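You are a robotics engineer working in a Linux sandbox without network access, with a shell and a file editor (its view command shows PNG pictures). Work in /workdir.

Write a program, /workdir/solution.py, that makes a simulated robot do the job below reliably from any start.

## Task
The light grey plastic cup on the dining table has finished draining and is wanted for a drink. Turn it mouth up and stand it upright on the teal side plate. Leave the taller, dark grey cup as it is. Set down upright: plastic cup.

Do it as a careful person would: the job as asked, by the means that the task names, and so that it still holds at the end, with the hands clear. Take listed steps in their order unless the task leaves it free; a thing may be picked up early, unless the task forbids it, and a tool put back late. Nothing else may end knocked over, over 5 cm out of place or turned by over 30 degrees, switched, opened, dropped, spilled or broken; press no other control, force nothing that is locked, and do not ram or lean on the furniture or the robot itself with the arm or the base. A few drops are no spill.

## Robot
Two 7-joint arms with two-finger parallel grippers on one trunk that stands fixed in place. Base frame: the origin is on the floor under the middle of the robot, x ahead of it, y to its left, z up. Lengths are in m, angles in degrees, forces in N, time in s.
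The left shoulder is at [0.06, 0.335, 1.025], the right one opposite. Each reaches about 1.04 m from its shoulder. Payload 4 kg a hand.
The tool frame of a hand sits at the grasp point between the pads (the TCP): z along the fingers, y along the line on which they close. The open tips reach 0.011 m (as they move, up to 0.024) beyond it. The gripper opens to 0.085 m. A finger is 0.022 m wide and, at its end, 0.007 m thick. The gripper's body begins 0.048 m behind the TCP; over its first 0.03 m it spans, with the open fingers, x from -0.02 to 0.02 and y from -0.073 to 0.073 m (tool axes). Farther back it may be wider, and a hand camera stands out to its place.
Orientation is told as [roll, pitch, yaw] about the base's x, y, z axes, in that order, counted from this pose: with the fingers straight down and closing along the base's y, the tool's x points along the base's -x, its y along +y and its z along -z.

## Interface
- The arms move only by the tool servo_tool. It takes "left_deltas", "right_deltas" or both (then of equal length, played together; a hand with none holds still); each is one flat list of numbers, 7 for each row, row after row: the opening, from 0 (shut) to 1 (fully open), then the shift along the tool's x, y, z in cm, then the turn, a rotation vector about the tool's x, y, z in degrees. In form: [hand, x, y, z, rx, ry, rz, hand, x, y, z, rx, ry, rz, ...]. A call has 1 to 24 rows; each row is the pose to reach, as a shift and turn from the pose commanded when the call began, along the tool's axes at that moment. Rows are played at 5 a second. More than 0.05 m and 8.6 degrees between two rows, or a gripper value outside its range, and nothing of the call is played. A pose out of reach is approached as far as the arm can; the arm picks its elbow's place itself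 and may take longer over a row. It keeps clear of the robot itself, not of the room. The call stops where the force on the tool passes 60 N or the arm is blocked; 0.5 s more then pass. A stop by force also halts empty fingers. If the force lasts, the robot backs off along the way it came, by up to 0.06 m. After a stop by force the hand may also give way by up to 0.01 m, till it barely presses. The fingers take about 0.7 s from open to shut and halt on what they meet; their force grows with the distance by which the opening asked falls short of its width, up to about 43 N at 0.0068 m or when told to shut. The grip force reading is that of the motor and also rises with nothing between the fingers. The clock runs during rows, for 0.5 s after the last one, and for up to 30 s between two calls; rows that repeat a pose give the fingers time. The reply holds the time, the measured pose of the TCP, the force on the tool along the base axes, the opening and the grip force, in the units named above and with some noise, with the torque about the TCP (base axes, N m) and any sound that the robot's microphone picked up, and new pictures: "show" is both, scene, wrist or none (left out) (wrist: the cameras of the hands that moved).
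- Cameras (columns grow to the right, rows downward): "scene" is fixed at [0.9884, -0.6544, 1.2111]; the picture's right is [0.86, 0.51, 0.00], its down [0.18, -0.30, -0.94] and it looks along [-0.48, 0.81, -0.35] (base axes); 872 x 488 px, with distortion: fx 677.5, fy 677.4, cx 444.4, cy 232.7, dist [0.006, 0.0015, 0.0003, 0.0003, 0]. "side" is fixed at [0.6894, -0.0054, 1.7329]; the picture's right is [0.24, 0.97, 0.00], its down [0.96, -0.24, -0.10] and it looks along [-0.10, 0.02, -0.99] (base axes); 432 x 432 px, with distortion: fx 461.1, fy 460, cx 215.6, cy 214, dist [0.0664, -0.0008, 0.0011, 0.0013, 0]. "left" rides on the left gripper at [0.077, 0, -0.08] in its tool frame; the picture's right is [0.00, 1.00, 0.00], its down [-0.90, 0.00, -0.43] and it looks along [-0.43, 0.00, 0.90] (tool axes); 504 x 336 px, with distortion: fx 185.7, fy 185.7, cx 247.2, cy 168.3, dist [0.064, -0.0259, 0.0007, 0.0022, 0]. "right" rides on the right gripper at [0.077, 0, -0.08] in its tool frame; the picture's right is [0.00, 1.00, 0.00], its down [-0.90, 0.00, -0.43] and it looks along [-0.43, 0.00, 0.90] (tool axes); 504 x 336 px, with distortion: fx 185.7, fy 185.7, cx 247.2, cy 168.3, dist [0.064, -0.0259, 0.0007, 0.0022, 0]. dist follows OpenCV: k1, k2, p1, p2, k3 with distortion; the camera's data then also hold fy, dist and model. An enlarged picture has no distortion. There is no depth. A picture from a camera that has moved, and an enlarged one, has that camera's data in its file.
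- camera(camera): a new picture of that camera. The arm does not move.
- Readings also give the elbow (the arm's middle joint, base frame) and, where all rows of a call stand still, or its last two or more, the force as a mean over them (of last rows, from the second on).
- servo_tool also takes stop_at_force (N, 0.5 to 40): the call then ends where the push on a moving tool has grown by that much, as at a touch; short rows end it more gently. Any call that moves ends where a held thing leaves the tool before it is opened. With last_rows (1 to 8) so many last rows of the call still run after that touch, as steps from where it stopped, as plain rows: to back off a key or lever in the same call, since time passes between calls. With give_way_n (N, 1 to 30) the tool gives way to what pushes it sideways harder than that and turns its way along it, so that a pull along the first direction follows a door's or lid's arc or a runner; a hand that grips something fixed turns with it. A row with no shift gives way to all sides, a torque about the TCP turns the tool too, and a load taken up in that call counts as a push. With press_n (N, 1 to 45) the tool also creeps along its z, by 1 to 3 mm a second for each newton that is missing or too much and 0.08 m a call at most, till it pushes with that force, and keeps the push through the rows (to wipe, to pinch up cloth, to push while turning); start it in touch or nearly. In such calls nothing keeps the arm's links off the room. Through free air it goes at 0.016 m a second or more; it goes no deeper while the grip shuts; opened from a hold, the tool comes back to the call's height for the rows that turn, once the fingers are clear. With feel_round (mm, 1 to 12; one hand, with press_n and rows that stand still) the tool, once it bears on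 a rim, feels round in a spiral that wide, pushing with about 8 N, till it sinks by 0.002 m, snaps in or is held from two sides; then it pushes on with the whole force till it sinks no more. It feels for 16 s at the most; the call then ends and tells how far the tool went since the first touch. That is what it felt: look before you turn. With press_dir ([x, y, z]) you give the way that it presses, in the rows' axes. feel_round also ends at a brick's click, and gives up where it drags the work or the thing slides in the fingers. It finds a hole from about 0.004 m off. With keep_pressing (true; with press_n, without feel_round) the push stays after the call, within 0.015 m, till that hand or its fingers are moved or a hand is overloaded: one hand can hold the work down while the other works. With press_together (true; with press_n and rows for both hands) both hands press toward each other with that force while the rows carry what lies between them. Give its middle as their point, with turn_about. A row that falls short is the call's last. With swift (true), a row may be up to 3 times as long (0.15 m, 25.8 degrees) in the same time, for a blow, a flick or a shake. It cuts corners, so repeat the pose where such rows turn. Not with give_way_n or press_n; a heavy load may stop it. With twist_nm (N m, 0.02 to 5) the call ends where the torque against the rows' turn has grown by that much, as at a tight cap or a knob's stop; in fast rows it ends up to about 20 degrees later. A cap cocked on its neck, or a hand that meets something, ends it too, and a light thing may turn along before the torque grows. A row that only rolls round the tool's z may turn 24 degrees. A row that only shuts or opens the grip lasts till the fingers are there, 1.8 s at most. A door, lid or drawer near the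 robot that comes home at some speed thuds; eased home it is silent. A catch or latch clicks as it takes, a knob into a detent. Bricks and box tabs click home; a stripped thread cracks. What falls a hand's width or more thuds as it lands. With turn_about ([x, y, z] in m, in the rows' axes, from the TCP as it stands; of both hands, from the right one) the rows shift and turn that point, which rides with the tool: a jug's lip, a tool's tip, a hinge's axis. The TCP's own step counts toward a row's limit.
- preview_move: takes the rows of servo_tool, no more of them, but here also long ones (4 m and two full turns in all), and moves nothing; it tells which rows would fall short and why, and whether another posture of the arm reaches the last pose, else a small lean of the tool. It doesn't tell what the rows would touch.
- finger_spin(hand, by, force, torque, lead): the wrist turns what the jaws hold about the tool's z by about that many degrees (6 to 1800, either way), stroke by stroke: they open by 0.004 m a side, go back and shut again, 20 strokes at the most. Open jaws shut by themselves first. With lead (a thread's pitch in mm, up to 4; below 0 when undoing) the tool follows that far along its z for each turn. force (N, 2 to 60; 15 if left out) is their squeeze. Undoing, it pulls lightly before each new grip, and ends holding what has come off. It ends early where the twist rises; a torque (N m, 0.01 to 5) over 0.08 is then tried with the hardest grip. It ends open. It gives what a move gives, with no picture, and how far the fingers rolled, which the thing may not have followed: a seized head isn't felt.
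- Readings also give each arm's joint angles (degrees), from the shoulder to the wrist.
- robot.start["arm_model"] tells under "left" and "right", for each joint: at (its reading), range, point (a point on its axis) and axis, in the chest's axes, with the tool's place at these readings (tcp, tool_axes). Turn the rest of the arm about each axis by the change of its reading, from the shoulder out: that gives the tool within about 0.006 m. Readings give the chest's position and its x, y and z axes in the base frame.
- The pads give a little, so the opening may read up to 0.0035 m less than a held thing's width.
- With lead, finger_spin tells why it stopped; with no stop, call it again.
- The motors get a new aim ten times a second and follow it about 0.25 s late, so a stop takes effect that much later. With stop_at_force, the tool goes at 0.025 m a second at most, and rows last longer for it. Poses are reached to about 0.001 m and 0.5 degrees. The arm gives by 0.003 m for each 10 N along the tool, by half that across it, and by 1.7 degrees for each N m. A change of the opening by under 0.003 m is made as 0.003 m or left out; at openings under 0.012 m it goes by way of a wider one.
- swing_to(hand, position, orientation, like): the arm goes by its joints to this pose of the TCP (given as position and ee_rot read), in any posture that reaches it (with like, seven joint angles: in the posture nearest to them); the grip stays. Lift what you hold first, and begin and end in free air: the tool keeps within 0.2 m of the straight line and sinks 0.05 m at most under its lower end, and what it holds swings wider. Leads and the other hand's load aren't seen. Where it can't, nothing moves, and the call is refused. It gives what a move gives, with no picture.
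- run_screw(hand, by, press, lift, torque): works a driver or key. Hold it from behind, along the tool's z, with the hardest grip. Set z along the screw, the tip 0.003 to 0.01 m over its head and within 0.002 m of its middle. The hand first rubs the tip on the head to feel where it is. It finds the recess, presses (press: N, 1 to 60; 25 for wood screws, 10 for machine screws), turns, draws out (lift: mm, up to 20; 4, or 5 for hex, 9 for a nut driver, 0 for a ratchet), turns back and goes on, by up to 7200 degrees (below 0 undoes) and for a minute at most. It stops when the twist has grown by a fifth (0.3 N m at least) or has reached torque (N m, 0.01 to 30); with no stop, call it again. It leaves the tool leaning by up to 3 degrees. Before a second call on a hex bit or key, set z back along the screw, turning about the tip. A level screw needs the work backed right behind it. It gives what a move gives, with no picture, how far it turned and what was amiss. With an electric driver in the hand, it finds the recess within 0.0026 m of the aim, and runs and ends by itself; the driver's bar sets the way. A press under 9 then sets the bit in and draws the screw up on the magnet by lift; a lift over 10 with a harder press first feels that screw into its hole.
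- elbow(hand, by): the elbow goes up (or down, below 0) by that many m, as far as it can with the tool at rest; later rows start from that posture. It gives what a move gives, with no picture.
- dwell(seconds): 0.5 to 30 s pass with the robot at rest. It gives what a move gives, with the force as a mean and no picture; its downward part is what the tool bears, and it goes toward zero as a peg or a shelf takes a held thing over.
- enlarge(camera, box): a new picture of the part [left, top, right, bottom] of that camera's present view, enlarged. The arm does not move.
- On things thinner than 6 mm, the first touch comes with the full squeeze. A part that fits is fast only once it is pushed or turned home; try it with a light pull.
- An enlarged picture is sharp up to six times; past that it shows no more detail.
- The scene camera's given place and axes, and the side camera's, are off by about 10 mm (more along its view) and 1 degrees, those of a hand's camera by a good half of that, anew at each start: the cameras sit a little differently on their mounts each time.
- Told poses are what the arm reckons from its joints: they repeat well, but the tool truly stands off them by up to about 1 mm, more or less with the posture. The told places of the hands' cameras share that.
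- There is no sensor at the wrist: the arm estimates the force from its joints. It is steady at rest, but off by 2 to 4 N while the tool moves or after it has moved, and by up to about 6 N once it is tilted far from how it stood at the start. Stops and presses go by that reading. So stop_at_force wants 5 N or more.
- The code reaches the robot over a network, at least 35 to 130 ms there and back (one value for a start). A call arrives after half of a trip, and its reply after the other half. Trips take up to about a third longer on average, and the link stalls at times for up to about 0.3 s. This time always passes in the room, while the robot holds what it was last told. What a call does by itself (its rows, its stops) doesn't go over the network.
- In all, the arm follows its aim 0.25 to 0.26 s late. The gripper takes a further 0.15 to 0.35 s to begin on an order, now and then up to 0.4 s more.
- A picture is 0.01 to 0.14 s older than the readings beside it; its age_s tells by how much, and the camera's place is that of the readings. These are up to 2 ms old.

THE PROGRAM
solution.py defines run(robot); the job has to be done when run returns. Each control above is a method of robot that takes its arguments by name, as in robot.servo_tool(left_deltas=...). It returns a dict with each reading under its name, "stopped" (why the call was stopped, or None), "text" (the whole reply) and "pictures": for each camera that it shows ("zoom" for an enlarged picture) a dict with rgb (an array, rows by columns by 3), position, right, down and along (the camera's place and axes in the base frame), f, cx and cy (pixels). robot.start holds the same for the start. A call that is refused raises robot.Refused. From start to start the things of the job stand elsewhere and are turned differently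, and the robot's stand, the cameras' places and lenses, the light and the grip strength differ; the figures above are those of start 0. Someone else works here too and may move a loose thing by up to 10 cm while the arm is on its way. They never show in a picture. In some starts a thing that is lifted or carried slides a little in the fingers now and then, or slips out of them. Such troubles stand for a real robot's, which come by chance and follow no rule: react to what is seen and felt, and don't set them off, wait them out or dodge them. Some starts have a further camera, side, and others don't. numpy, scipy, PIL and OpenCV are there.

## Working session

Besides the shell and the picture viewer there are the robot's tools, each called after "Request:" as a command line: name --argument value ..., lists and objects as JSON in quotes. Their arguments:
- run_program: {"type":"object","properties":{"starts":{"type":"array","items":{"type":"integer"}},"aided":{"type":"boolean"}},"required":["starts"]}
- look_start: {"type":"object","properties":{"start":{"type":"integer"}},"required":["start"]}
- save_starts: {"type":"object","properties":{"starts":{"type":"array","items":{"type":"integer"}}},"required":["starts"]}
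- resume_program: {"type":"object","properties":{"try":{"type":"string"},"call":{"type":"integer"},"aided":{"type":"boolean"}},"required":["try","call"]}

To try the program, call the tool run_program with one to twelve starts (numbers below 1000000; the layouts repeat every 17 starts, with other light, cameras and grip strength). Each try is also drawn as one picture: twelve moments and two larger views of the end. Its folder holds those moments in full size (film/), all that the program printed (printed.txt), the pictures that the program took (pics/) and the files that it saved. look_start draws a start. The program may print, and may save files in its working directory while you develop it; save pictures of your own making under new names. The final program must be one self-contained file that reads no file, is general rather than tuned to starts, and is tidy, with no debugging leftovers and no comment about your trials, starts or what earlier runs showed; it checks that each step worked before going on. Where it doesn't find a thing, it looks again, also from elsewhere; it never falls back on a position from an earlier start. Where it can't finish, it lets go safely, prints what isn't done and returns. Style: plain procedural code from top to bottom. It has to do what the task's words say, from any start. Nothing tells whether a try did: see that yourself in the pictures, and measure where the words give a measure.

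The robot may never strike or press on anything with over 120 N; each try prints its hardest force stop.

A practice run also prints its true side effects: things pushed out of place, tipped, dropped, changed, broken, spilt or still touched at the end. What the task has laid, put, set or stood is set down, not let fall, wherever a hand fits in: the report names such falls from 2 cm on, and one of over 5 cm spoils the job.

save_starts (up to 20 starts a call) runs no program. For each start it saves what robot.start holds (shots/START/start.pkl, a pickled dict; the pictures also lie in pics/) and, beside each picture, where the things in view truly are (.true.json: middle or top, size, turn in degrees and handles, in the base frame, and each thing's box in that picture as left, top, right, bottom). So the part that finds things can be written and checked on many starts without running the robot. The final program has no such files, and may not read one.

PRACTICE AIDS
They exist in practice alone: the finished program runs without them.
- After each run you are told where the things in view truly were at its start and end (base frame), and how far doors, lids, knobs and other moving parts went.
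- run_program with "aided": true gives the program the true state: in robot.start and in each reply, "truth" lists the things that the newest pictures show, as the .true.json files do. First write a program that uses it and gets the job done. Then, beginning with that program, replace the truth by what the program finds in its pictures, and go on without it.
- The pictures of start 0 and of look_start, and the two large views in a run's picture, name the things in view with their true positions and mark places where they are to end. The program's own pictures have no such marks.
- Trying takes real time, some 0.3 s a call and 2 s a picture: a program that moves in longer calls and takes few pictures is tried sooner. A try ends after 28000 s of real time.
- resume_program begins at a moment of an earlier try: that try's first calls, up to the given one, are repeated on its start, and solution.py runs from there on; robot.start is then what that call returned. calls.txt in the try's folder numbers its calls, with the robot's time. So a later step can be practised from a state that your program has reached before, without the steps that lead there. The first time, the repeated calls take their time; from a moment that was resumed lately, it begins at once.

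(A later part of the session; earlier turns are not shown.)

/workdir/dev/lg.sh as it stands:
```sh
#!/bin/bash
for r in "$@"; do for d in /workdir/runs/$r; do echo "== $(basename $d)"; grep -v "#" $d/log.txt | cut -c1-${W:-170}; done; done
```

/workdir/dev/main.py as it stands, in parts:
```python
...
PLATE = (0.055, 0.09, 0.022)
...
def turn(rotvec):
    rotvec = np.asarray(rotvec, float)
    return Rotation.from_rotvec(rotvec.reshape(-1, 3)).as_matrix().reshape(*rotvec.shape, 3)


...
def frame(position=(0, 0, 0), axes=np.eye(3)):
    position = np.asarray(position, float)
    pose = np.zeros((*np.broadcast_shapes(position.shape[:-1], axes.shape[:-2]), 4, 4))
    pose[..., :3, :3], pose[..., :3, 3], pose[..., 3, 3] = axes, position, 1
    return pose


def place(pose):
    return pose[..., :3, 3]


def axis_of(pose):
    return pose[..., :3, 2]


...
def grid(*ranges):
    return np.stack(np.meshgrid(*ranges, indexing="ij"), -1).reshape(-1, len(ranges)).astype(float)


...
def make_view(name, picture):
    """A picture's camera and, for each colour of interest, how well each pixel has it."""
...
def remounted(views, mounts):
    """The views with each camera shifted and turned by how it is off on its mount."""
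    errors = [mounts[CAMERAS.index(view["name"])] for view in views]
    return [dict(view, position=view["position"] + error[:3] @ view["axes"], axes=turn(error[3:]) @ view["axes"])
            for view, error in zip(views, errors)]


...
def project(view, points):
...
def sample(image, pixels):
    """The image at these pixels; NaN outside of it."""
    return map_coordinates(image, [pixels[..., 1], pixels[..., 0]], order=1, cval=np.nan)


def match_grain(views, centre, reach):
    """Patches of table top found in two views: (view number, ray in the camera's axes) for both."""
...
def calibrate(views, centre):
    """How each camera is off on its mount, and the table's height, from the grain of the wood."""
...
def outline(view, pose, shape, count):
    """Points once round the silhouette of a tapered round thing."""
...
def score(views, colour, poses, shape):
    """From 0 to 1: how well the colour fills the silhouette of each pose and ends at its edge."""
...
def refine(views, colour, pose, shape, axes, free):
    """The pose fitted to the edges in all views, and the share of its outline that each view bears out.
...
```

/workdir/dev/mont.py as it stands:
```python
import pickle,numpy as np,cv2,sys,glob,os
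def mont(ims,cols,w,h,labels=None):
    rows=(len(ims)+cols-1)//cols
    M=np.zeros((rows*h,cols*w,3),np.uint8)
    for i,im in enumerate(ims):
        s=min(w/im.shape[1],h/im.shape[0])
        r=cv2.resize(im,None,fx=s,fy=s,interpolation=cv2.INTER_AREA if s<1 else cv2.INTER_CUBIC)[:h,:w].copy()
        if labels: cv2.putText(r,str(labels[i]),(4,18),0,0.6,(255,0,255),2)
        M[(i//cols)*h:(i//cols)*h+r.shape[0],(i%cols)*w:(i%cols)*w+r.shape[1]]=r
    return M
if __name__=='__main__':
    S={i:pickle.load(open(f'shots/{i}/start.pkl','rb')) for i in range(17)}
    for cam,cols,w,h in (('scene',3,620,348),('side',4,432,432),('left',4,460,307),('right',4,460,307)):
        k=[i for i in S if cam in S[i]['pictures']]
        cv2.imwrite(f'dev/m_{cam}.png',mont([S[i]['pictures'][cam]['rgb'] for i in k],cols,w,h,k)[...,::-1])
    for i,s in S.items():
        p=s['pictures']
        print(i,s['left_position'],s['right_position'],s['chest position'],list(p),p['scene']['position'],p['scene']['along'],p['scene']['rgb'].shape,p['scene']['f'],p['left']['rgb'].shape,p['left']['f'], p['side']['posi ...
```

```bash
cd /workdir; W=200 dev/lg.sh 016_start2 016_start5
```

```text
== 016_start2
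[13] spot_plate 12.9 None
[40] look_round 39.6 None [0.751,-0.185,0.867] [-0.005,0.002,-1.]
[40] survey 39.6 None [0.751,-0.185,0.867] [-0.005,0.002,-1.]
[43] look_round 39.6 None [0.751,-0.185,0.867] [-0.005,0.001,-1.]
[48] look_round 53.9 None [0.75,-0.184,0.868] [0.004,0.003,-1.]
[52] look_round 57.4 None [0.75,-0.183,0.868] [0.005,-0.003,-1.]
[56] look_round 61.3 None [0.751,-0.182,0.868] [0.006,-0.038,-0.999]
[60] pick_up 69.9 right [0.751,-0.182,0.868] [0.006,-0.038,-0.999]
[63] set_down 69.9 right [0.753,-0.183,0.88] [0.,-0.038,-0.999]
[75] hand_over SETBACK the cup is not to be seen in the hand
[76] recover 95 right [0.775,-0.03,0.857] [-0.411,0.825,-0.387]
[83] change_view 104.8 right [0.775,-0.03,0.857] [-0.411,0.825,-0.387]
[83] recover 104.8 right [0.775,-0.03,0.857] [-0.411,0.825,-0.387]
[89] change_view 111.2 right [0.775,-0.03,0.857] [-0.411,0.825,-0.387]
[89] recover 111.2 right [0.775,-0.03,0.857] [-0.411,0.825,-0.387]
[94] STOPPED 117.7 stopped in row 12 (right hand): the force on the tool changed by as much as was asked; the commanded pose now lies on the row's line, as far along as the tool got
[94] touch_down 117.7 right [0.775,-0.03,0.857] [-0.411,0.825,-0.387]
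[96] let_go 121.9 None [0.775,-0.03,0.857] [-0.411,0.825,-0.387]
[100] change_view 128.1 None [0.775,-0.03,0.857] [-0.411,0.825,-0.387]
[100] recover 128.1 None [0.775,-0.03,0.857] [-0.411,0.825,-0.387]
[103] look_round 128.1 None [0.803,-0.035,0.809] [-0.613,0.79,-0.009]
[108] look_round 135.4 None [0.802,-0.034,0.81] [-0.604,0.797,-0.012]
[112] look_round 139.2 None [0.802,-0.034,0.811] [-0.601,0.799,-0.022]
[116] look_round 143.6 None [0.8,-0.031,0.813] [-0.592,0.805,-0.038]
[118] pick_up 149.7 right [0.8,-0.031,0.813] [-0.592,0.805,-0.038]
[138] STOPPED 171.9 stopped in row 8 (right hand): the force on the tool changed by as much as was asked; the commanded pose now lies on the row's line, as far along as the tool got
[138] touch_down 171.9 right [0.75,0.013,0.776] [0.004,-0.001,1.]
[141] set_down SETBACK the cup does not stand on the plate yet
[142] recover 175.4 right [0.752,0.014,0.774] [-0.022,-0.004,1.]
[161] STOPPED 188.5 stopped in row 7 (right hand): the force on the tool changed by as much as was asked; the commanded pose now lies on the row's line, as far along as the tool got
[161] touch_down 188.5 right [0.75,0.014,0.776] [0.008,-0.004,1.]
[164] set_down SETBACK the cup does not stand on the plate yet
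[167] change_view 195.1 right [0.75,0.014,0.774] [-0.011,-0.005,1.]
[167] recover 195.1 right [0.75,0.014,0.774] [-0.011,-0.005,1.]
[186] STOPPED 209.9 stopped in row 7 (right hand): the force on the tool changed by as much as was asked; the commanded pose now lies on the row's line, as far along as the tool got
[186] touch_down 209.9 right [0.751,0.014,0.776] [-0.005,-0.003,1.]
[189] set_down SETBACK the cup does not stand on the plate yet
[192] change_view 216 right [0.753,0.012,0.773] [-0.036,0.009,0.999]
[192] recover 216 right [0.753,0.012,0.773] [-0.036,0.009,0.999]
[211] STOPPED 231 stopped in row 7 (right hand): the force on the tool changed by as much as was asked; the commanded pose now lies on the row's line, as far along as the tool got
[211] touch_down 231 right [0.745,0.012,0.778] [0.053,0.01,0.999]
[214] set_down SETBACK the cup does not stand on the plate yet
[216] STOPPED 236.2 stopped in row 5 (right hand): the force on the tool changed by as much as was asked; the commanded pose now lies on the row's line, as far along as the tool got
[216] touch_down 236.2 right [0.753,0.013,0.773] [-0.029,0.006,1.]
[218] let_go 240.9 None [0.753,0.013,0.773] [-0.029,0.006,1.]
[220] change_view 243.7 None [0.753,0.013,0.773] [-0.029,0.006,1.]
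[220] recover 243.7 None [0.753,0.013,0.773] [-0.029,0.006,1.]
[223] look_round 243.7 None [0.751,0.012,0.774] [-0.013,-0.,1.]
[228] look_round 248.4 None [0.751,0.013,0.775] [-0.014,0.008,1.]
[232] look_round 252.4 None [0.751,0.013,0.775] [-0.012,0.005,1.]
[236] look_round 256.9 None [0.75,0.014,0.774] [-0.003,-0.,1.]
[238] pick_up 262.9 right [0.75,0.014,0.774] [-0.003,-0.,1.]
[257] STOPPED 279.4 stopped in row 7 (right hand): the force on the tool changed by as much as was asked; the commanded pose now lies on the row's line, as far along as the tool got
[257] touch_down 279.4 right [0.751,0.013,0.776] [0.001,0.001,1.]
[260] set_down SETBACK the cup does not stand on the plate yet
[261] recover 283.3 right [0.754,0.014,0.773] [-0.039,-0.004,0.999]
[280] STOPPED 297.5 stopped in row 6 (right hand): the force on the tool changed by as much as was asked; the commanded pose now lies on the row's line, as far along as the tool got
[280] touch_down 297.5 right [0.752,0.013,0.776] [-0.005,-0.,1.]
[283] set_down SETBACK the cup does not stand on the plate yet
[286] change_view 304 right [0.753,0.012,0.773] [-0.022,0.017,1.]
[286] recover 304 right [0.753,0.012,0.773] [-0.022,0.017,1.]
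[305] STOPPED 319.4 stopped in row 8 (right hand): the force on the tool changed by as much as was asked; the commanded pose now lies on the row's line, as far along as the tool got
[305] touch_down 319.4 right [0.75,0.013,0.776] [-0.002,0.001,1.]
[308] set_down SETBACK the cup does not stand on the plate yet
[311] change_view 325.8 right [0.754,0.013,0.773] [-0.032,0.005,0.999]
[311] recover 325.8 right [0.754,0.013,0.773] [-0.032,0.005,0.999]
[330] STOPPED 339.1 stopped in row 8 (right hand): the force on the tool changed by as much as was asked; the commanded pose now lies on the row's line, as far along as the tool got
[330] touch_down 339.1 right [0.751,0.013,0.776] [0.002,0.003,1.]
[333] set_down SETBACK the cup does not stand on the plate yet
[335] STOPPED 344.3 stopped in row 5 (right hand): the force on the tool changed by as much as was asked; the commanded pose now lies on the row's line, as far along as the tool got
[335] touch_down 344.3 right [0.754,0.013,0.773] [-0.033,0.001,0.999]
[337] let_go 348.7 None [0.754,0.013,0.773] [-0.033,0.001,0.999]
[339] change_view 351.6 None [0.754,0.013,0.773] [-0.033,0.001,0.999]
[339] recover 351.6 None [0.754,0.013,0.773] [-0.033,0.001,0.999]
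[342] look_round 351.6 None [0.751,0.013,0.774] [-0.012,0.001,1.]
[344] pick_up SETBACK the left hand did not arrive (out of reach)
[347] change_view SETBACK the left hand did not arrive (out of reach)
[347] recover SETBACK the left hand did not arrive (out of reach)
[350] change_view 368.6 None [0.751,0.013,0.774] [-0.012,0.001,1.]
[350] recover 368.6 None [0.751,0.013,0.774] [-0.012,0.001,1.]
[353] look_round 368.6 None [0.753,0.012,0.767] [-0.013,0.003,1.]
== 016_start5
[13] spot_plate 12.9 None
[40] look_round 41.1 None [0.784,-0.148,0.869] [0.006,-0.007,-1.]
[40] survey 41.1 None [0.784,-0.148,0.869] [0.006,-0.007,-1.]
[43] look_round 41.1 None [0.784,-0.148,0.869] [0.006,-0.007,-1.]
[48] look_round 53.6 None [0.784,-0.149,0.869] [0.008,0.011,-1.]
[52] look_round 57.2 None [0.784,-0.149,0.869] [0.009,0.003,-1.]
[56] look_round 61.1 None [0.784,-0.147,0.867] [0.01,-0.039,-0.999]
[60] pick_up 69.6 right [0.784,-0.147,0.867] [0.01,-0.039,-0.999]
[63] set_down 69.6 right [0.784,-0.146,0.878] [0.005,-0.038,-0.999]
[75] hand_over SETBACK the cup is not to be seen in the hand
[76] recover 92.9 right [0.807,0.007,0.856] [-0.436,0.8,-0.413]
[83] change_view 102.6 right [0.807,0.007,0.856] [-0.436,0.8,-0.413]
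[83] recover 102.6 right [0.807,0.007,0.856] [-0.436,0.8,-0.413]
[89] change_view 108.8 right [0.807,0.007,0.856] [-0.436,0.8,-0.413]
[89] recover 108.8 right [0.807,0.007,0.856] [-0.436,0.8,-0.413]
[94] STOPPED 115.1 stopped in row 12 (right hand): the force on the tool changed by as much as was asked; the commanded pose now lies on the row's line, as far along as the tool got
[94] touch_down 115.1 right [0.808,0.007,0.856] [-0.436,0.8,-0.413]
[96] let_go 119.3 None [0.808,0.007,0.856] [-0.436,0.8,-0.413]
[100] change_view 125.3 None [0.808,0.007,0.856] [-0.436,0.8,-0.413]
[100] recover 125.3 None [0.808,0.007,0.856] [-0.436,0.8,-0.413]
[103] look_round 125.3 None [0.833,0.003,0.809] [-0.536,0.844,-0.015]
[109] look_round 134.1 None [0.834,0.004,0.808] [-0.538,0.843,-0.014]
[113] look_round 137.9 None [0.833,0.004,0.809] [-0.535,0.845,-0.021]
[117] look_round 142 None [0.833,0.004,0.81] [-0.525,0.85,-0.039]
[119] pick_up 148 left [0.833,0.004,0.81] [-0.525,0.85,-0.039]
[140] STOPPED 172.2 stopped in row 11 (left hand): the force on the tool changed by as much as was asked; the commanded pose now lies on the row's line, as far along as the tool got
[140] touch_down 172.2 left [0.785,0.049,0.777] [0.004,0.001,1.]
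[147] set_down 180.7 None [0.785,0.048,0.766] [-0.017,-0.007,1.]
[150] look_round 180.7 None [0.785,0.046,0.766] [-0.01,0.012,1.]
```

View /workdir/runs/016_start2/film.png

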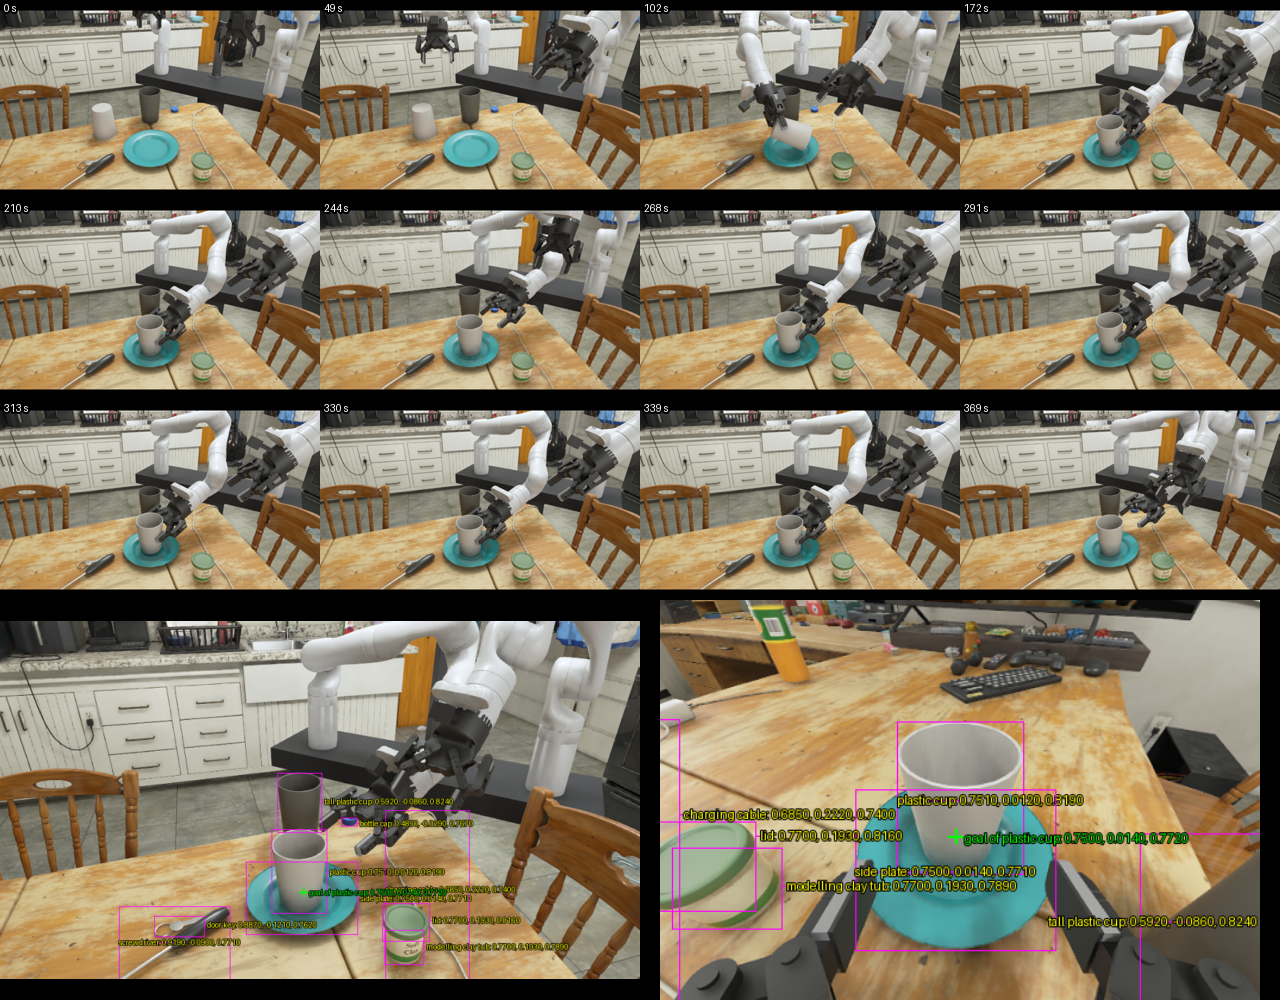

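```bash
cd /workdir/dev; cat util.py; cat t9.py | head -60
```

```text
import sys,pickle,glob,warnings
warnings.simplefilter('ignore')
sys.path.insert(0,'/workdir')
import solution as S
from solution import *
from mont import mont
np.set_printoptions(precision=4,suppress=True,linewidth=200)
def calls(run):
    return pickle.load(open(glob.glob(f'/workdir/runs/{run}/calls.pkl')[0],'rb'))
def pics(run):
    st,C=calls(run)
    return [(i+1,kw['camera'],r['pictures'][kw['camera']]) for i,(n,kw,r) in enumerate(C) if n=='camera']
def draw(view,rgb,pose,shape,size=260,margin=1.6):
    uv=project(view,outline(view,pose,shape,14));c=(uv.max(0)+uv.min(0))/2;k=size/(np.ptp(uv,axis=0).max()*margin)
    im=cv2.warpAffine(rgb,np.array([[k,0,size/2-k*c[0]],[0,k,size/2-k*c[1]]]),(size,size),flags=cv2.INTER_CUBIC)
    for a in uv: cv2.circle(im,tuple(np.round((a-c)*k+size/2).astype(int)),1,(255,0,0),-1)
    return im
from util import *
import os,sys
def looks(run):
    st,C=calls(run); F=pickle.load(open(f'/workdir/runs/{run}/fits.pkl','rb'))
    for k in range(0,len(F),3):
        n=F[k][0]
        views=[dict(make_view(v['name'],C[n-3+j][2]['pictures'][v['name']]),**v) for j,v in enumerate(F[k][5])]
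        yield n,views,{f[1]:f[4] for f in F[k:k+3]}
def score2(views, colour, poses, shape, ks):
    total, weight = 0, 0.5
    for view in views:
        rim = project(view, outline(view, poses, shape, 7))
        share = np.linalg.norm(tangents(rim), axis=-1) + 1e-9
        share /= share.sum(-1, keepdims=True)
        middle = (rim * share[..., None]).sum(-2, keepdims=True)
        core, inner, outer = (sample(view[colour], middle + k * (rim - middle)) for k in ks)
        contrast = np.minimum(core, inner) * (1 - 0.8 * outer)
        total += np.nansum(contrast * share, -1)
        weight += np.sum(np.isfinite(contrast) * share, -1)
    return total / weight
if __name__=='__main__':
  for run in ['014_start30','014_start32','014_start35','014_start36','014_start38']:
    pl=None
    for n,views,fit in looks(run):
        if fit['teal'] is not None: pl=fit['teal']
        c=fit['light']
        if c is None or (abs(axis_of(c)[2])<0.35 and place(backed(c,-.054))[2]<.815):
            out=[]
            for p in ([] if c is None else (c, backed(c,-CUP[2])@frame(axes=spin('x',180)))):
                q,b=refine(views,'light',p,CUP,np.eye(3),(1,1,1,0,0,1)); out.append((round(float(score(views,'light',q,CUP)*sum(b)),2),round(float(sorted(b)[-2]),2)))
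            print(run,n,out,'plate',fit['teal'] is not None,[round(float(score2(views,'teal',pl,PLATE_RIM,ks)),2) for ks in ((.4,.8,1.25),(.65,.85,1.25))])
```

```bash
cd /workdir/dev; cat mont.py; cat > t11.py <<'EOF'
# replay a run offline: feed the recorded replies to the program and keep every look
import sys,pickle,glob,warnings,importlib.util
warnings.simplefilter('ignore')
import numpy as np, cv2
from mont import mont
np.set_printoptions(precision=4,suppress=True,linewidth=200)
def load(path):
    spec=importlib.util.spec_from_file_location('m',path); m=importlib.util.module_from_spec(spec); spec.loader.exec_module(m); return m
M=load('main.py')
def calls(run): return pickle.load(open(glob.glob(f'/workdir/runs/{run}/calls.pkl')[0],'rb'))
def setup(run):
    st,C=calls(run)
    cams=[(i+1,kw['camera'],r['pictures'][kw['camera']]) for i,(n,kw,r) in enumerate(C) if n=='camera']
    return st,C,cams
def calib(cams):
    # survey pictures: all before the first triple that follows a pair
    k=0
    while not (cams[k][1]=='left' and cams[k+2][1]=='left'): k+=3
    k+=8
    views=[M.make_view(n,p) for i,n,p in cams[:k]]
    spots=M.grid(np.arange(0.3,1.15,0.02),np.arange(-0.6,0.6,0.02),np.arange(0.55,1.0,0.015))
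    v=views[:k-8]
    teal=spots[np.nansum([M.sample(w['teal'],M.project(w,spots)) for w in v],0)>0.9]
    c=teal[M.score(v,'teal',M.frame(teal),M.PLATE_RIM).argmax()]
    return M.calibrate(views,c-M.PLATE[2]*M.UP),k
def draw(view,rgb,poses,shape,size=400,margin=1.6):
    uv=M.project(view,M.outline(view,poses[0],shape,14));c=(uv.max(0)+uv.min(0))/2;k=size/(np.ptp(uv,axis=0).max()*margin)
    im=cv2.warpAffine(rgb,np.array([[k,0,size/2-k*c[0]],[0,k,size/2-k*c[1]]]),(size,size),flags=cv2.INTER_CUBIC)
    for pose,col in zip(poses,((255,0,0),(0,0,255),(255,255,0))):
        for a in M.project(view,M.outline(view,pose,shape,14)): cv2.circle(im,tuple(np.round((a-c)*k+size/2).astype(int)),1,col,-1)
    return im
if __name__=='__main__':
    st,C,cams=setup('016_start2')
    (mounts,table),k=calib(cams); print(mounts,table)
    true=M.frame([.751,.012,.765]); ims=[]
    for n,fit in ((141,M.frame([.752,.014,.774],M.turn([0.004,-0.022,0]))),(223,M.frame([.751,.012,.774],M.turn([0,-0.013,0]))),(353,M.frame([.753,.012,.767],M.turn([-0.003,-0.013,0])))):
        tri=[c for c in cams if n-3<c[0]<=n]
        views=M.remounted([M.make_view(nm,p) for i,nm,p in tri],mounts)
        for v,(i,nm,p) in zip(views,tri): ims.append(draw(v,p['rgb'],[fit,true],M.CUP))
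        for s in (fit,true):
            q,b=M.refine(views,'light',s,M.CUP,np.eye(3),(1,1,1,0,0,1)); print(n,M.place(q),M.axis_of(q),np.round(b,2),M.score(views,'light',q,M.CUP))
    cv2.imwrite('t.png',np.vstack([np.hstack(ims[i:i+3]) for i in range(0,len(ims),3)])[...,::-1])
EOF
python3 t11.py
```

```text
import pickle,numpy as np,cv2,sys,glob,os
def mont(ims,cols,w,h,labels=None):
    rows=(len(ims)+cols-1)//cols
    M=np.zeros((rows*h,cols*w,3),np.uint8)
    for i,im in enumerate(ims):
        s=min(w/im.shape[1],h/im.shape[0])
        r=cv2.resize(im,None,fx=s,fy=s,interpolation=cv2.INTER_AREA if s<1 else cv2.INTER_CUBIC)[:h,:w].copy()
        if labels: cv2.putText(r,str(labels[i]),(4,18),0,0.6,(255,0,255),2)
        M[(i//cols)*h:(i//cols)*h+r.shape[0],(i%cols)*w:(i%cols)*w+r.shape[1]]=r
    return M
if __name__=='__main__':
    S={i:pickle.load(open(f'shots/{i}/start.pkl','rb')) for i in range(17)}
    for cam,cols,w,h in (('scene',3,620,348),('side',4,432,432),('left',4,460,307),('right',4,460,307)):
        k=[i for i in S if cam in S[i]['pictures']]
        cv2.imwrite(f'dev/m_{cam}.png',mont([S[i]['pictures'][cam]['rgb'] for i in k],cols,w,h,k)[...,::-1])
    for i,s in S.items():
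        p=s['pictures']
        print(i,s['left_position'],s['right_position'],s['chest position'],list(p),p['scene']['position'],p['scene']['along'],p['scene']['rgb'].shape,p['scene']['f'],p['left']['rgb'].shape,p['left']['f'], p['side']['position'] if 'side' in p else None)
[[-0.003  -0.006   0.0144 -0.0001  0.0091  0.0032]
 [-0.002  -0.0079  0.0013  0.0029 -0.0039  0.0021]
 [ 0.0003 -0.002  -0.0127 -0.0082 -0.0016  0.0044]] 0.7591256957695923
141 [0.752  0.0149 0.7735] [-0.0234 -0.0098  0.9997] [0.28 0.9  0.5 ] 0.615626197960439
141 [0.752  0.0148 0.7735] [-0.0234 -0.0095  0.9997] [0.27 0.9  0.52] 0.6158802367987328
223 [0.7511 0.0125 0.7738] [-0.0138  0.0002  0.9999] [0.36 0.87 0.56] 0.7524638113037045
223 [0.751  0.0125 0.7738] [-0.0127 -0.0002  0.9999] [0.36 0.87 0.54] 0.7527844306278484
353 [0.7532 0.0122 0.7669] [-0.0133  0.002   0.9999] [0.84 0.44 0.89] 0.7829076630605292
353 [0.7532 0.0121 0.7669] [-0.0132  0.0036  0.9999] [0.84 0.46 0.89] 0.7822471409754475
```

View /workdir/dev/t.png

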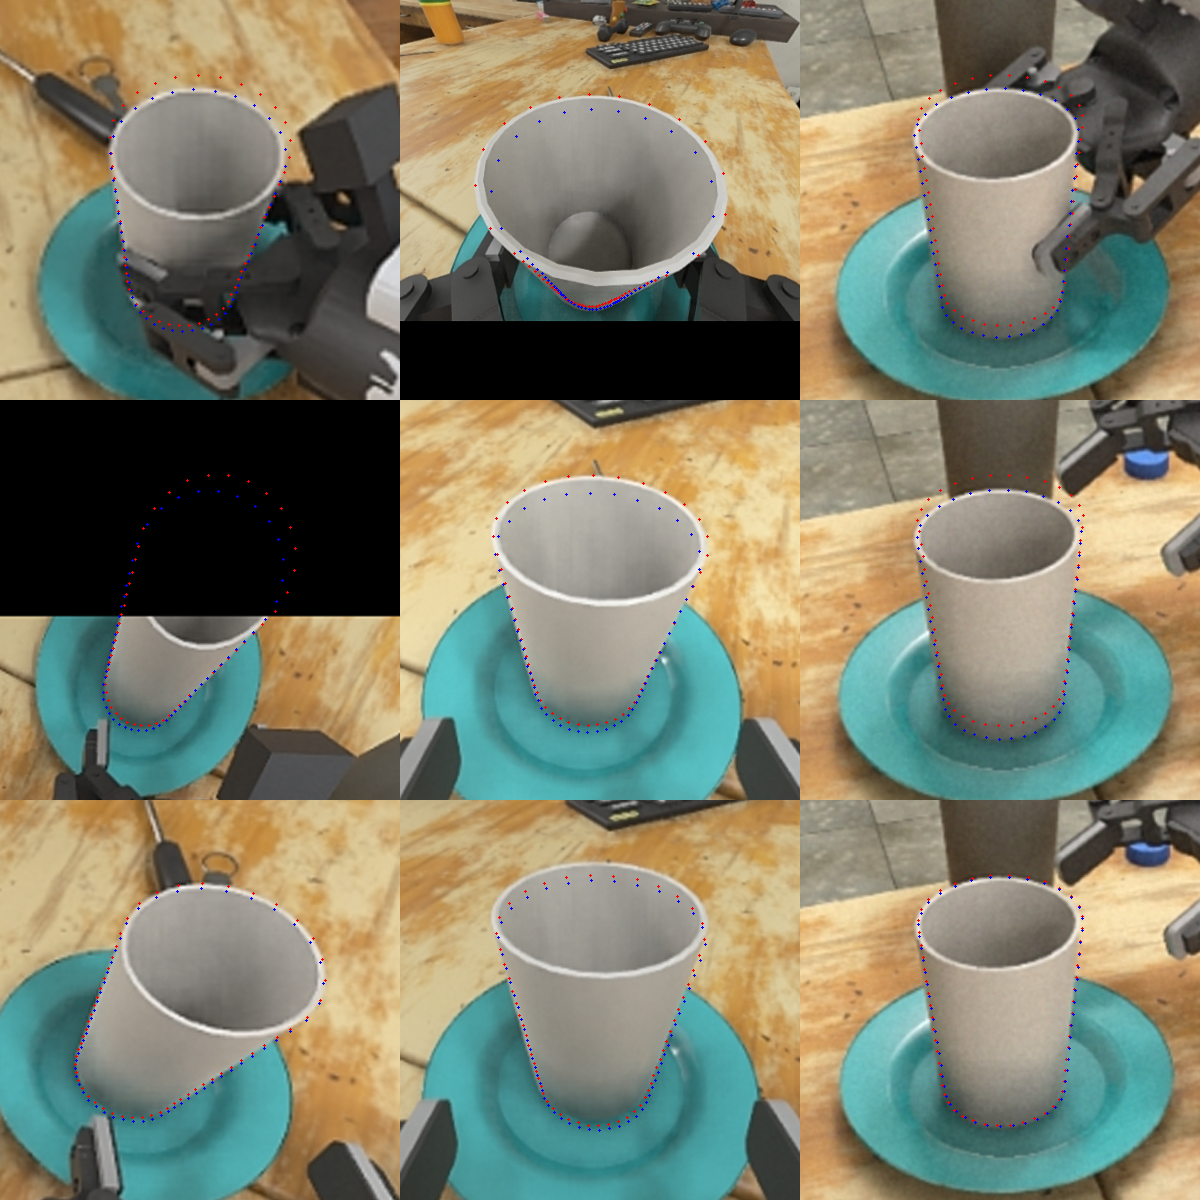

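```bash
cd /workdir/dev; ls ../runs | grep -E "start2$|start19$|start36$"; grep -h calib ../runs/*_start2/log.txt; cat > t12.py <<'EOF'
from t11 import *
st,C,cams=setup('016_start2')
k=17
print([(i,n) for i,n,p in cams[:20]])
views=[M.make_view(n,p) for i,n,p in cams[:k]]
c=np.array([.75,.014,.76])
tri=[x for x in cams if 220<x[0]<=223]
def check(mounts):
    v=M.remounted([M.make_view(nm,p) for i,nm,p in tri],mounts)
    q,b=M.refine(v,'light',M.frame([.751,.012,.765]),M.CUP,np.eye(3),(1,1,1,0,0,1)); print('   ',M.place(q),M.axis_of(q),np.round(b,2))
for name,idx in (('all',range(17)),('normal',[0,1,2,*range(9,17)]),('one scene',[0,1,2,3,4,6,7,*range(9,17)])):
    m,t=M.calibrate([views[i] for i in idx],c); print(name,t);print(m*1000); check(m)
cv2.imwrite('t.png',mont([p['rgb'] for i,n,p in cams[:k]],4,400,267,[f'{i}{n}' for i,n,p in cams[:k]])[...,::-1])
EOF
python3 t12.py
```

```text
005_start2
006_start2
011_start2
012_start19
013_start19
014_start36
016_start2
[27] calib 2861 0.8029 0.759
[(1, 'left'), (2, 'right'), (3, 'scene'), (6, 'left'), (7, 'right'), (8, 'scene'), (11, 'left'), (12, 'right'), (13, 'scene'), (18, 'left'), (19, 'right'), (24, 'left'), (25, 'right'), (30, 'left'), (31, 'right'), (36, 'left'), (37, 'right'), (38, 'left'), (39, 'right'), (40, 'scene')]
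all 0.7591206102243385
[[ -3.01    -5.886   14.4123  -0.2848   9.0997   3.035 ]
 [ -2.0882  -7.8532   1.3068   2.8301  -4.0452   2.1373]
 [ -0.0604  -1.5349 -12.881   -8.7638  -2.0031   4.3991]]
    [0.751  0.0125 0.7738] [-0.013   0.0013  0.9999] [0.36 0.87 0.54]
normal 0.7588361257075845
[[ -3.4283  -5.6578  14.6568  -0.667    8.3027   3.133 ]
 [ -3.0659  -7.901    1.3389   2.8191  -6.1748   1.4795]
 [  1.8283  -1.3314 -13.0981  -8.7525   0.2837   3.9133]]
    [0.7511 0.0128 0.7738] [-0.0132  0.0046  0.9999] [0.37 0.86 0.53]
one scene 0.7591305479255391
[[ -3.0054  -5.865   14.4906  -0.3089   9.1263   3.1552]
 [ -2.0748  -7.884    1.176    2.8164  -3.9948   2.1743]
 [ -0.1041  -1.6982 -12.8477  -8.5687  -2.0321   4.5775]]
    [0.7509 0.0126 0.7739] [-0.0129  0.0005  0.9999] [0.36 0.87 0.53]
```

View /workdir/dev/t.png

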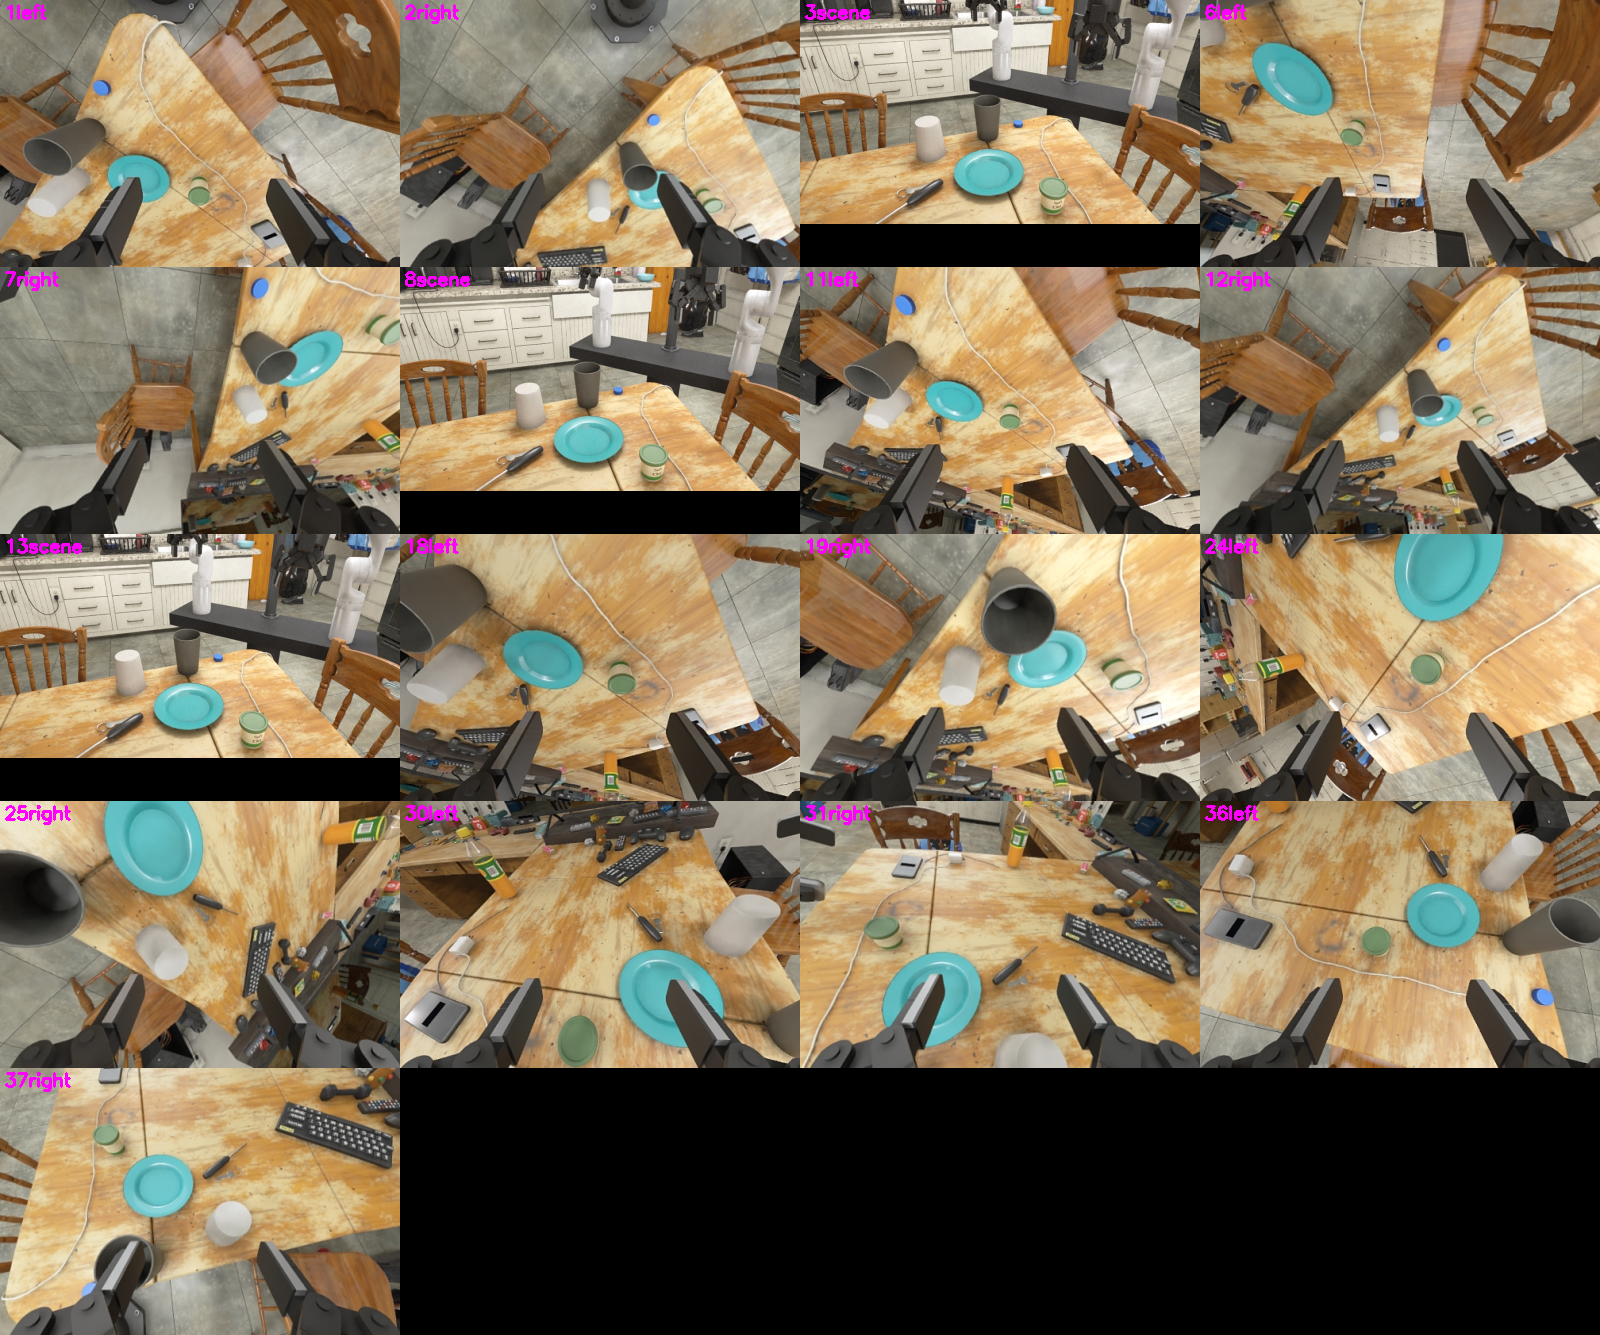

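```bash
cd /workdir/dev; grep -H calib ../runs/01[1-5]_*/log.txt | sed 's/.*runs.//; s/.log.txt:/ /' | awk '{printf "%s %s %s %s | ", $1,$4,$5,$6; if(NR%3==0) print ""}'; echo; grep -H "state" ../runs/01[3-5]_*/log.txt | sed 's/.*runs.//; s/.log.txt:/ /' | awk '{a[$1]=a[$1] " " $4} END{for(k in a) print k, a[k]}' | sort | awk '{print $1, $(NF-1), $NF}'; W=150 ./lg.sh 011_start2 | head -60
```

```text
011_start0 2200 0.6609 0.7602 | 011_start1 2863 0.4569 0.759 | 011_start2 2861 0.8029 0.759 | 
011_start3 2437 0.5924 0.7604 | 011_start4 1779 0.4954 0.7608 | 011_start5 1540 0.485 0.7598 | 
011_start6 2166 0.5532 0.7587 | 011_start7 2718 0.6063 0.7585 | 012_start17 2160 0.7246 0.7613 | 
012_start18 2284 0.5471 0.7587 | 012_start19 2525 0.4033 0.7607 | 012_start20 2475 0.4719 0.7594 | 
012_start21 2094 0.4887 0.7611 | 012_start22 2012 0.5014 0.7583 | 012_start23 2394 0.4711 0.7609 | 
012_start24 2031 0.4935 0.76 | 012_start25 2080 0.5512 0.7615 | 012_start26 2352 0.4085 0.7605 | 
013_start18 2307 0.6035 0.7587 | 013_start19 2521 0.3662 0.7608 | 013_start27 1785 0.7693 0.7625 | 
013_start28 2338 0.6524 0.7617 | 014_start29 2530 0.4771 0.7595 | 014_start30 2575 0.4837 0.7605 | 
014_start31 2492 0.615 0.7608 | 014_start32 1127 0.4094 0.7605 | 014_start33 2098 0.3754 0.7597 | 
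014_start34 2124 0.5427 0.7615 | 014_start35 2634 0.4443 0.7599 | 014_start36 2193 0.4347 0.7595 | 
014_start37 1761 0.5179 0.758 | 014_start38 2598 0.5479 0.7592 | 015_start38 2582 0.4523 0.7591 | 
015_start39 2335 0.5275 0.7631 | 015_start40 2881 0.6889 0.7605 | 015_start41 2585 0.41 0.7596 | 
015_start42 2908 0.4567 0.7593 | 015_start43 2556 0.6006 0.7606 | 015_start44 2455 0.4663 0.7599 | 
015_start45 1201 0.7327 0.7622 | 
013_start18 [-0.8,-0.7,2.9] [1.069,-1.409,0.514]
013_start19 [-0.051,0.301,-0.021] [0.217,0.618,0.616]
013_start27 [-1.153,-1.178,-1.966] [-0.742,-1.622,-1.32]
013_start28 [0.496,-0.218,-0.057] [0.9,-3.5,-0.4]
014_start29 [-0.145,-0.385,1.934] [0.023,-1.526,1.491]
014_start30 [0.124,0.348,0.361] [0.712,-0.643,0.134]
014_start31 [-0.102,-1.432,-0.253] [-0.1,-3.2,0.]
014_start32 [0.401,-0.251,0.459] [2.3,-1.8,0.3]
014_start33 [0.429,0.006,1.275] [0.918,-0.473,1.222]
014_start34 [-0.288,-0.694,-0.075] [0.445,-1.291,0.143]
014_start35 [0.392,-0.04,0.272] [-0.971,0.451,0.714]
014_start36 [2.8,-0.2,2.2] [1.628,-0.042,1.571]
014_start37 [-0.4,-1.4,2.8] [0.919,-1.6,1.241]
014_start38 [58.3,-234.6,103.] [-20.6,-45.,33.4]
015_start38 [0.463,-0.224,1.969] [0.014,-0.124,1.148]
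015_start39 [-1.3,0.7,-2.3] [-1.17,-1.156,-1.333]
015_start40 [1.235,-0.94,0.598] [0.342,-0.227,1.308]
015_start41 [0.566,-0.912,1.101] [1.268,-1.949,1.179]
015_start42 [0.045,-0.187,1.449] [0.6,-2.3,1.7]
015_start43 [0.527,-0.895,-0.182] [1.1,-2.1,0.4]
015_start44 [0.951,1.283,0.558] [1.805,-0.613,0.765]
015_start45 [0.174,-0.975,-0.769] [0.744,-1.807,0.056]
== 011_start2
[27] calib 2861 0.8029 0.759
[30] cup [0.751,-0.186,0.868] [-0.004,0.,-1.]
[30] clutter (([0.321,0.159,0.809] 0.03444 0.065) ([0.433,-0.177,0.809] 0.1632 0.065) ([0.356,0.163,0.809] 0.06025 0.065) ([0.448,-0.039,0.809] 0.0949
[31] pick right [0.751,-0.186,0.846] [0.381,0.663,-0.644]
[35] cup [0.749,-0.184,0.868] [0.006,-0.004,-1.]
[39] cup [0.749,-0.184,0.868] [0.01,-0.009,-1.]
[41] grip right 0.07 0.0706 0.1 (0.2 0.1 -0.7)
[42] grip right 0.066 0.0695 18.9 (0.2 0.1 -0.6)
[46] load right 47.3 0.0695 18.5 [-16.9,2.6,16.4] 50.62 0.1555
[46] meet 826 ((4.72 [0.,0.56] 0.042) (4.78 [0.,0.46] 0.041))
[48] give [0.798,-0.011,0.898] [0.483,0.837,-0.259] take [0.787,0.019,0.883] [0.333,-0.699,-0.633] cup [-0.322,0.778,-0.54]
[52] load right 52.8 0.0695 19 [-13.3,1.,15.8] 49.06 -1.332
[58] load right 60.5 0.0695 18.8 [-13.4,0.3,17.2] 47.66 -2.559
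[62] load right 62.7 0.0695 19.7 [-12.5,0.1,16.7] 47.93 -1.748
[64] grip left 0.07 0.0767 22.6 (-1 3.5 0.8)
[69] load left 71.6 0.0767 23.1 [-8.4,-1.4,10.5] 108.9 1.6
[74] load left 75.8 0.0767 22.5 [-9.1,-0.2,9.] 107.4 -0.1529
[75] place [0.745,0.018,0.82] [0.456,-0.838,-0.299] 0.01709
[80] load left 84.8 0.0767 22.8 [-9.4,2.8,9.3] 107.5 -2.381
[84] load left 87.5 0.0767 23.2 [-8.8,2.3,9.3] 107.3 -2.146
[86] STOPPED 92.4 stopped in row 9 (left hand): the force on the tool changed by as much as was asked; the commanded pose now lies on the row's line, 
[86] touch stopped in row 9 (left hand): the force on the tool changed by as much as was asked; the commanded pose now lies on the row's line, as far 
[89] load left 92.4 0.0767 23.3 [-9.3,2.3,9.3] 107.6 -1.689
```

```bash
cd /workdir/dev; cat > t13.py <<'EOF'
from t11 import *
import itertools
from scipy.optimize import least_squares
st,C,cams=setup('016_start2')
c=np.array([.75,.014,.76])
tri=[x for x in cams if 220<x[0]<=223]
def check(mounts):
    v=M.remounted([M.make_view(nm,p) for i,nm,p in tri],mounts)
    q,b=M.refine(v,'light',M.frame([.751,.012,.765]),M.CUP,np.eye(3),(1,1,1,0,0,1)); print('   ',M.place(q),M.axis_of(q),np.round(b,2))
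idx=[0,1,2,*range(9,17)]
views=[M.make_view(n,p) for i,n,p in [cams[i] for i in idx]]
m,t=M.calibrate(views,c)
seen=M.remounted(views,m)
for reach in (3,8):
    ma=M.match_grain(seen,np.append(c[:2],t),reach); index=ma[...,0].astype(int)
    o=np.array([v['position'] for v in seen])[index]; r=np.einsum("nki,nkij->nkj",ma[...,1:],np.array([v['axes'] for v in seen])[index])
    h=o+r*(t-o[...,2:])/r[...,2:]; d=(h[:,0]-h[:,1])[:,:2]*1000
    print('reach',reach)
    for k,v in enumerate(seen):
        dd=np.concatenate([d[index[:,0]==k],-d[index[:,1]==k]]); print(k,v['name'],len(dd),np.median(dd,0),np.median(np.abs(dd),0))
print(cams[1][2]['f'],cams[1][2].get('fy'),cams[1][2].get('dist'),cams[1][2]['cx'],cams[1][2]['cy'],cams[1][2]['rgb'].shape)
print(cams[0][2]['f'],cams[0][2].get('fy'),cams[0][2].get('dist'),cams[0][2]['cx'],cams[0][2]['cy'])
# with later, closer views
later=[x for x in cams if x[0] in (44+2,47,50,51,101,102,106,107,110,111,114,115,221,222,226,227,230,231,351)]
print([(i,n) for i,n,p in later])
m2,t2=M.calibrate(views+[M.make_view(n,p) for i,n,p in later],c); print(m2*1000,t2); check(m2)
EOF
time python3 t13.py
```

```text
reach 3
0 left 529 [ 0.0787 -0.3167] [0.7571 0.5363]
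1 right 462 [-0.5169  0.0279] [1.0461 0.5547]
2 scene 261 [-0.01   -0.0097] [0.6277 0.5052]
3 left 637 [0.7066 0.3866] [0.7852 0.6472]
4 right 388 [-1.4588 -0.2973] [1.525  0.6937]
5 left 487 [-0.1886  0.5032] [0.8892 0.7121]
6 right 412 [0.5365 1.3507] [0.6334 1.394 ]
7 left 533 [0.8345 0.1098] [0.8994 0.3981]
8 right 519 [-1.7993 -0.2695] [1.8244 0.5677]
9 left 680 [ 0.2642 -0.4139] [0.6569 0.611 ]
10 right 684 [-0.4509 -0.1791] [0.8914 0.618 ]
reach 8
0 left 463 [ 0.1688 -0.3093] [0.7953 0.5821]
1 right 404 [-0.6421  0.0185] [1.0992 0.4853]
2 scene 234 [-0.0156 -0.0579] [0.5592 0.5263]
3 left 530 [0.7051 0.3113] [0.7699 0.5912]
4 right 313 [-1.6154 -0.166 ] [1.657  0.6019]
5 left 400 [-0.235   0.4789] [0.8673 0.69  ]
6 right 324 [0.5034 1.3162] [0.6702 1.3618]
7 left 438 [0.8449 0.1559] [0.8654 0.4388]
8 right 421 [-1.7917 -0.229 ] [1.8354 0.5225]
9 left 589 [ 0.2285 -0.4337] [0.6707 0.6196]
10 right 564 [-0.384  -0.1981] [0.8651 0.5962]
185.7 185.7 [ 0.064  -0.0259  0.0007  0.0022  0.    ] 247.2 168.3 (336, 504, 3)
185.7 185.7 [ 0.064  -0.0259  0.0007  0.0022  0.    ] 247.2 168.3
[(46, 'left'), (47, 'right'), (50, 'left'), (51, 'right'), (101, 'left'), (102, 'right'), (106, 'left'), (107, 'right'), (110, 'left'), (111, 'right'), (114, 'left'), (115, 'right'), (221, 'left'), (222, 'right'), (226, 'left'), (227, 'right'), (230, 'left'), (231, 'right'), (351, 'left')]
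[[ -3.969   -5.3642  14.2036  -0.5838   7.2945   4.0531]
 [ -5.5431  -8.2694   2.4176   2.9522 -10.2353  -0.6236]
 [  0.1342  -1.2154 -10.1646  -9.8636  -1.1643   5.005 ]] 0.760399430121237
    [0.7538 0.0122 0.7724] [-0.0199  0.0197  0.9996] [0.12 0.76 0.73]
real	0m18.389s
user	0m20.212s
sys	0m0.722s
```

```bash
cd /workdir/dev; nproc; cat > t14.py <<'EOF'
from t11 import *
import os
from multiprocessing import Pool
def work(run):
    st,C,cams=setup(run)
    try: (m,t),k=calib(cams)
    except Exception as e: return run,None
    return run,(m,t,cams[:k])
if __name__=='__main__':
    runs=sorted(os.path.basename(os.path.dirname(p)) for p in glob.glob('/workdir/runs/01[1-6]_*/calls.pkl'))
    seen={}
    for r in runs: seen[r.split('_')[1]]=r
    with Pool(4) as p: R=dict(p.map(work,sorted(seen.values())))
    pickle.dump(R,open('cal_all.pkl','wb'))
    print(len(R),[r for r in R if R[r] is None])
    print(np.std([R[r][0] for r in R if R[r]],0)*1000, np.mean([R[r][0] for r in R if R[r]],0)*1000)
    ims=[];lab=[]
    for r in list(R)[:12]:
        ims.append(R[r][2][-1][2]['rgb']);lab.append(r)
    cv2.imwrite('t.png',mont(ims,4,400,267,lab)[...,::-1])
    print({(R[r][2][0][2]['f'],R[r][2][0][2]['rgb'].shape) for r in R})
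EOF
time OMP_NUM_THREADS=1 python3 t14.py
```

```text
2
38 []
[[ 2.8148  3.5437  8.3753  5.3657  6.4566  6.1805]
 [ 2.7004  3.7421  5.2689  5.573   6.2617  5.9359]
 [ 6.9115  7.9804 13.8122 10.7581 11.6228 10.0069]] [[ 0.0912  0.7899  0.296   1.7567 -0.3432  0.3997]
 [ 1.1932  0.7382 -0.598  -0.1491 -0.2491 -1.7467]
 [ 1.9943  2.471   3.5635 -1.2166  4.1764  3.1883]]
{(185.7, (336, 504, 3))}
real	0m47.084s
user	1m22.696s
sys	0m8.247s
```

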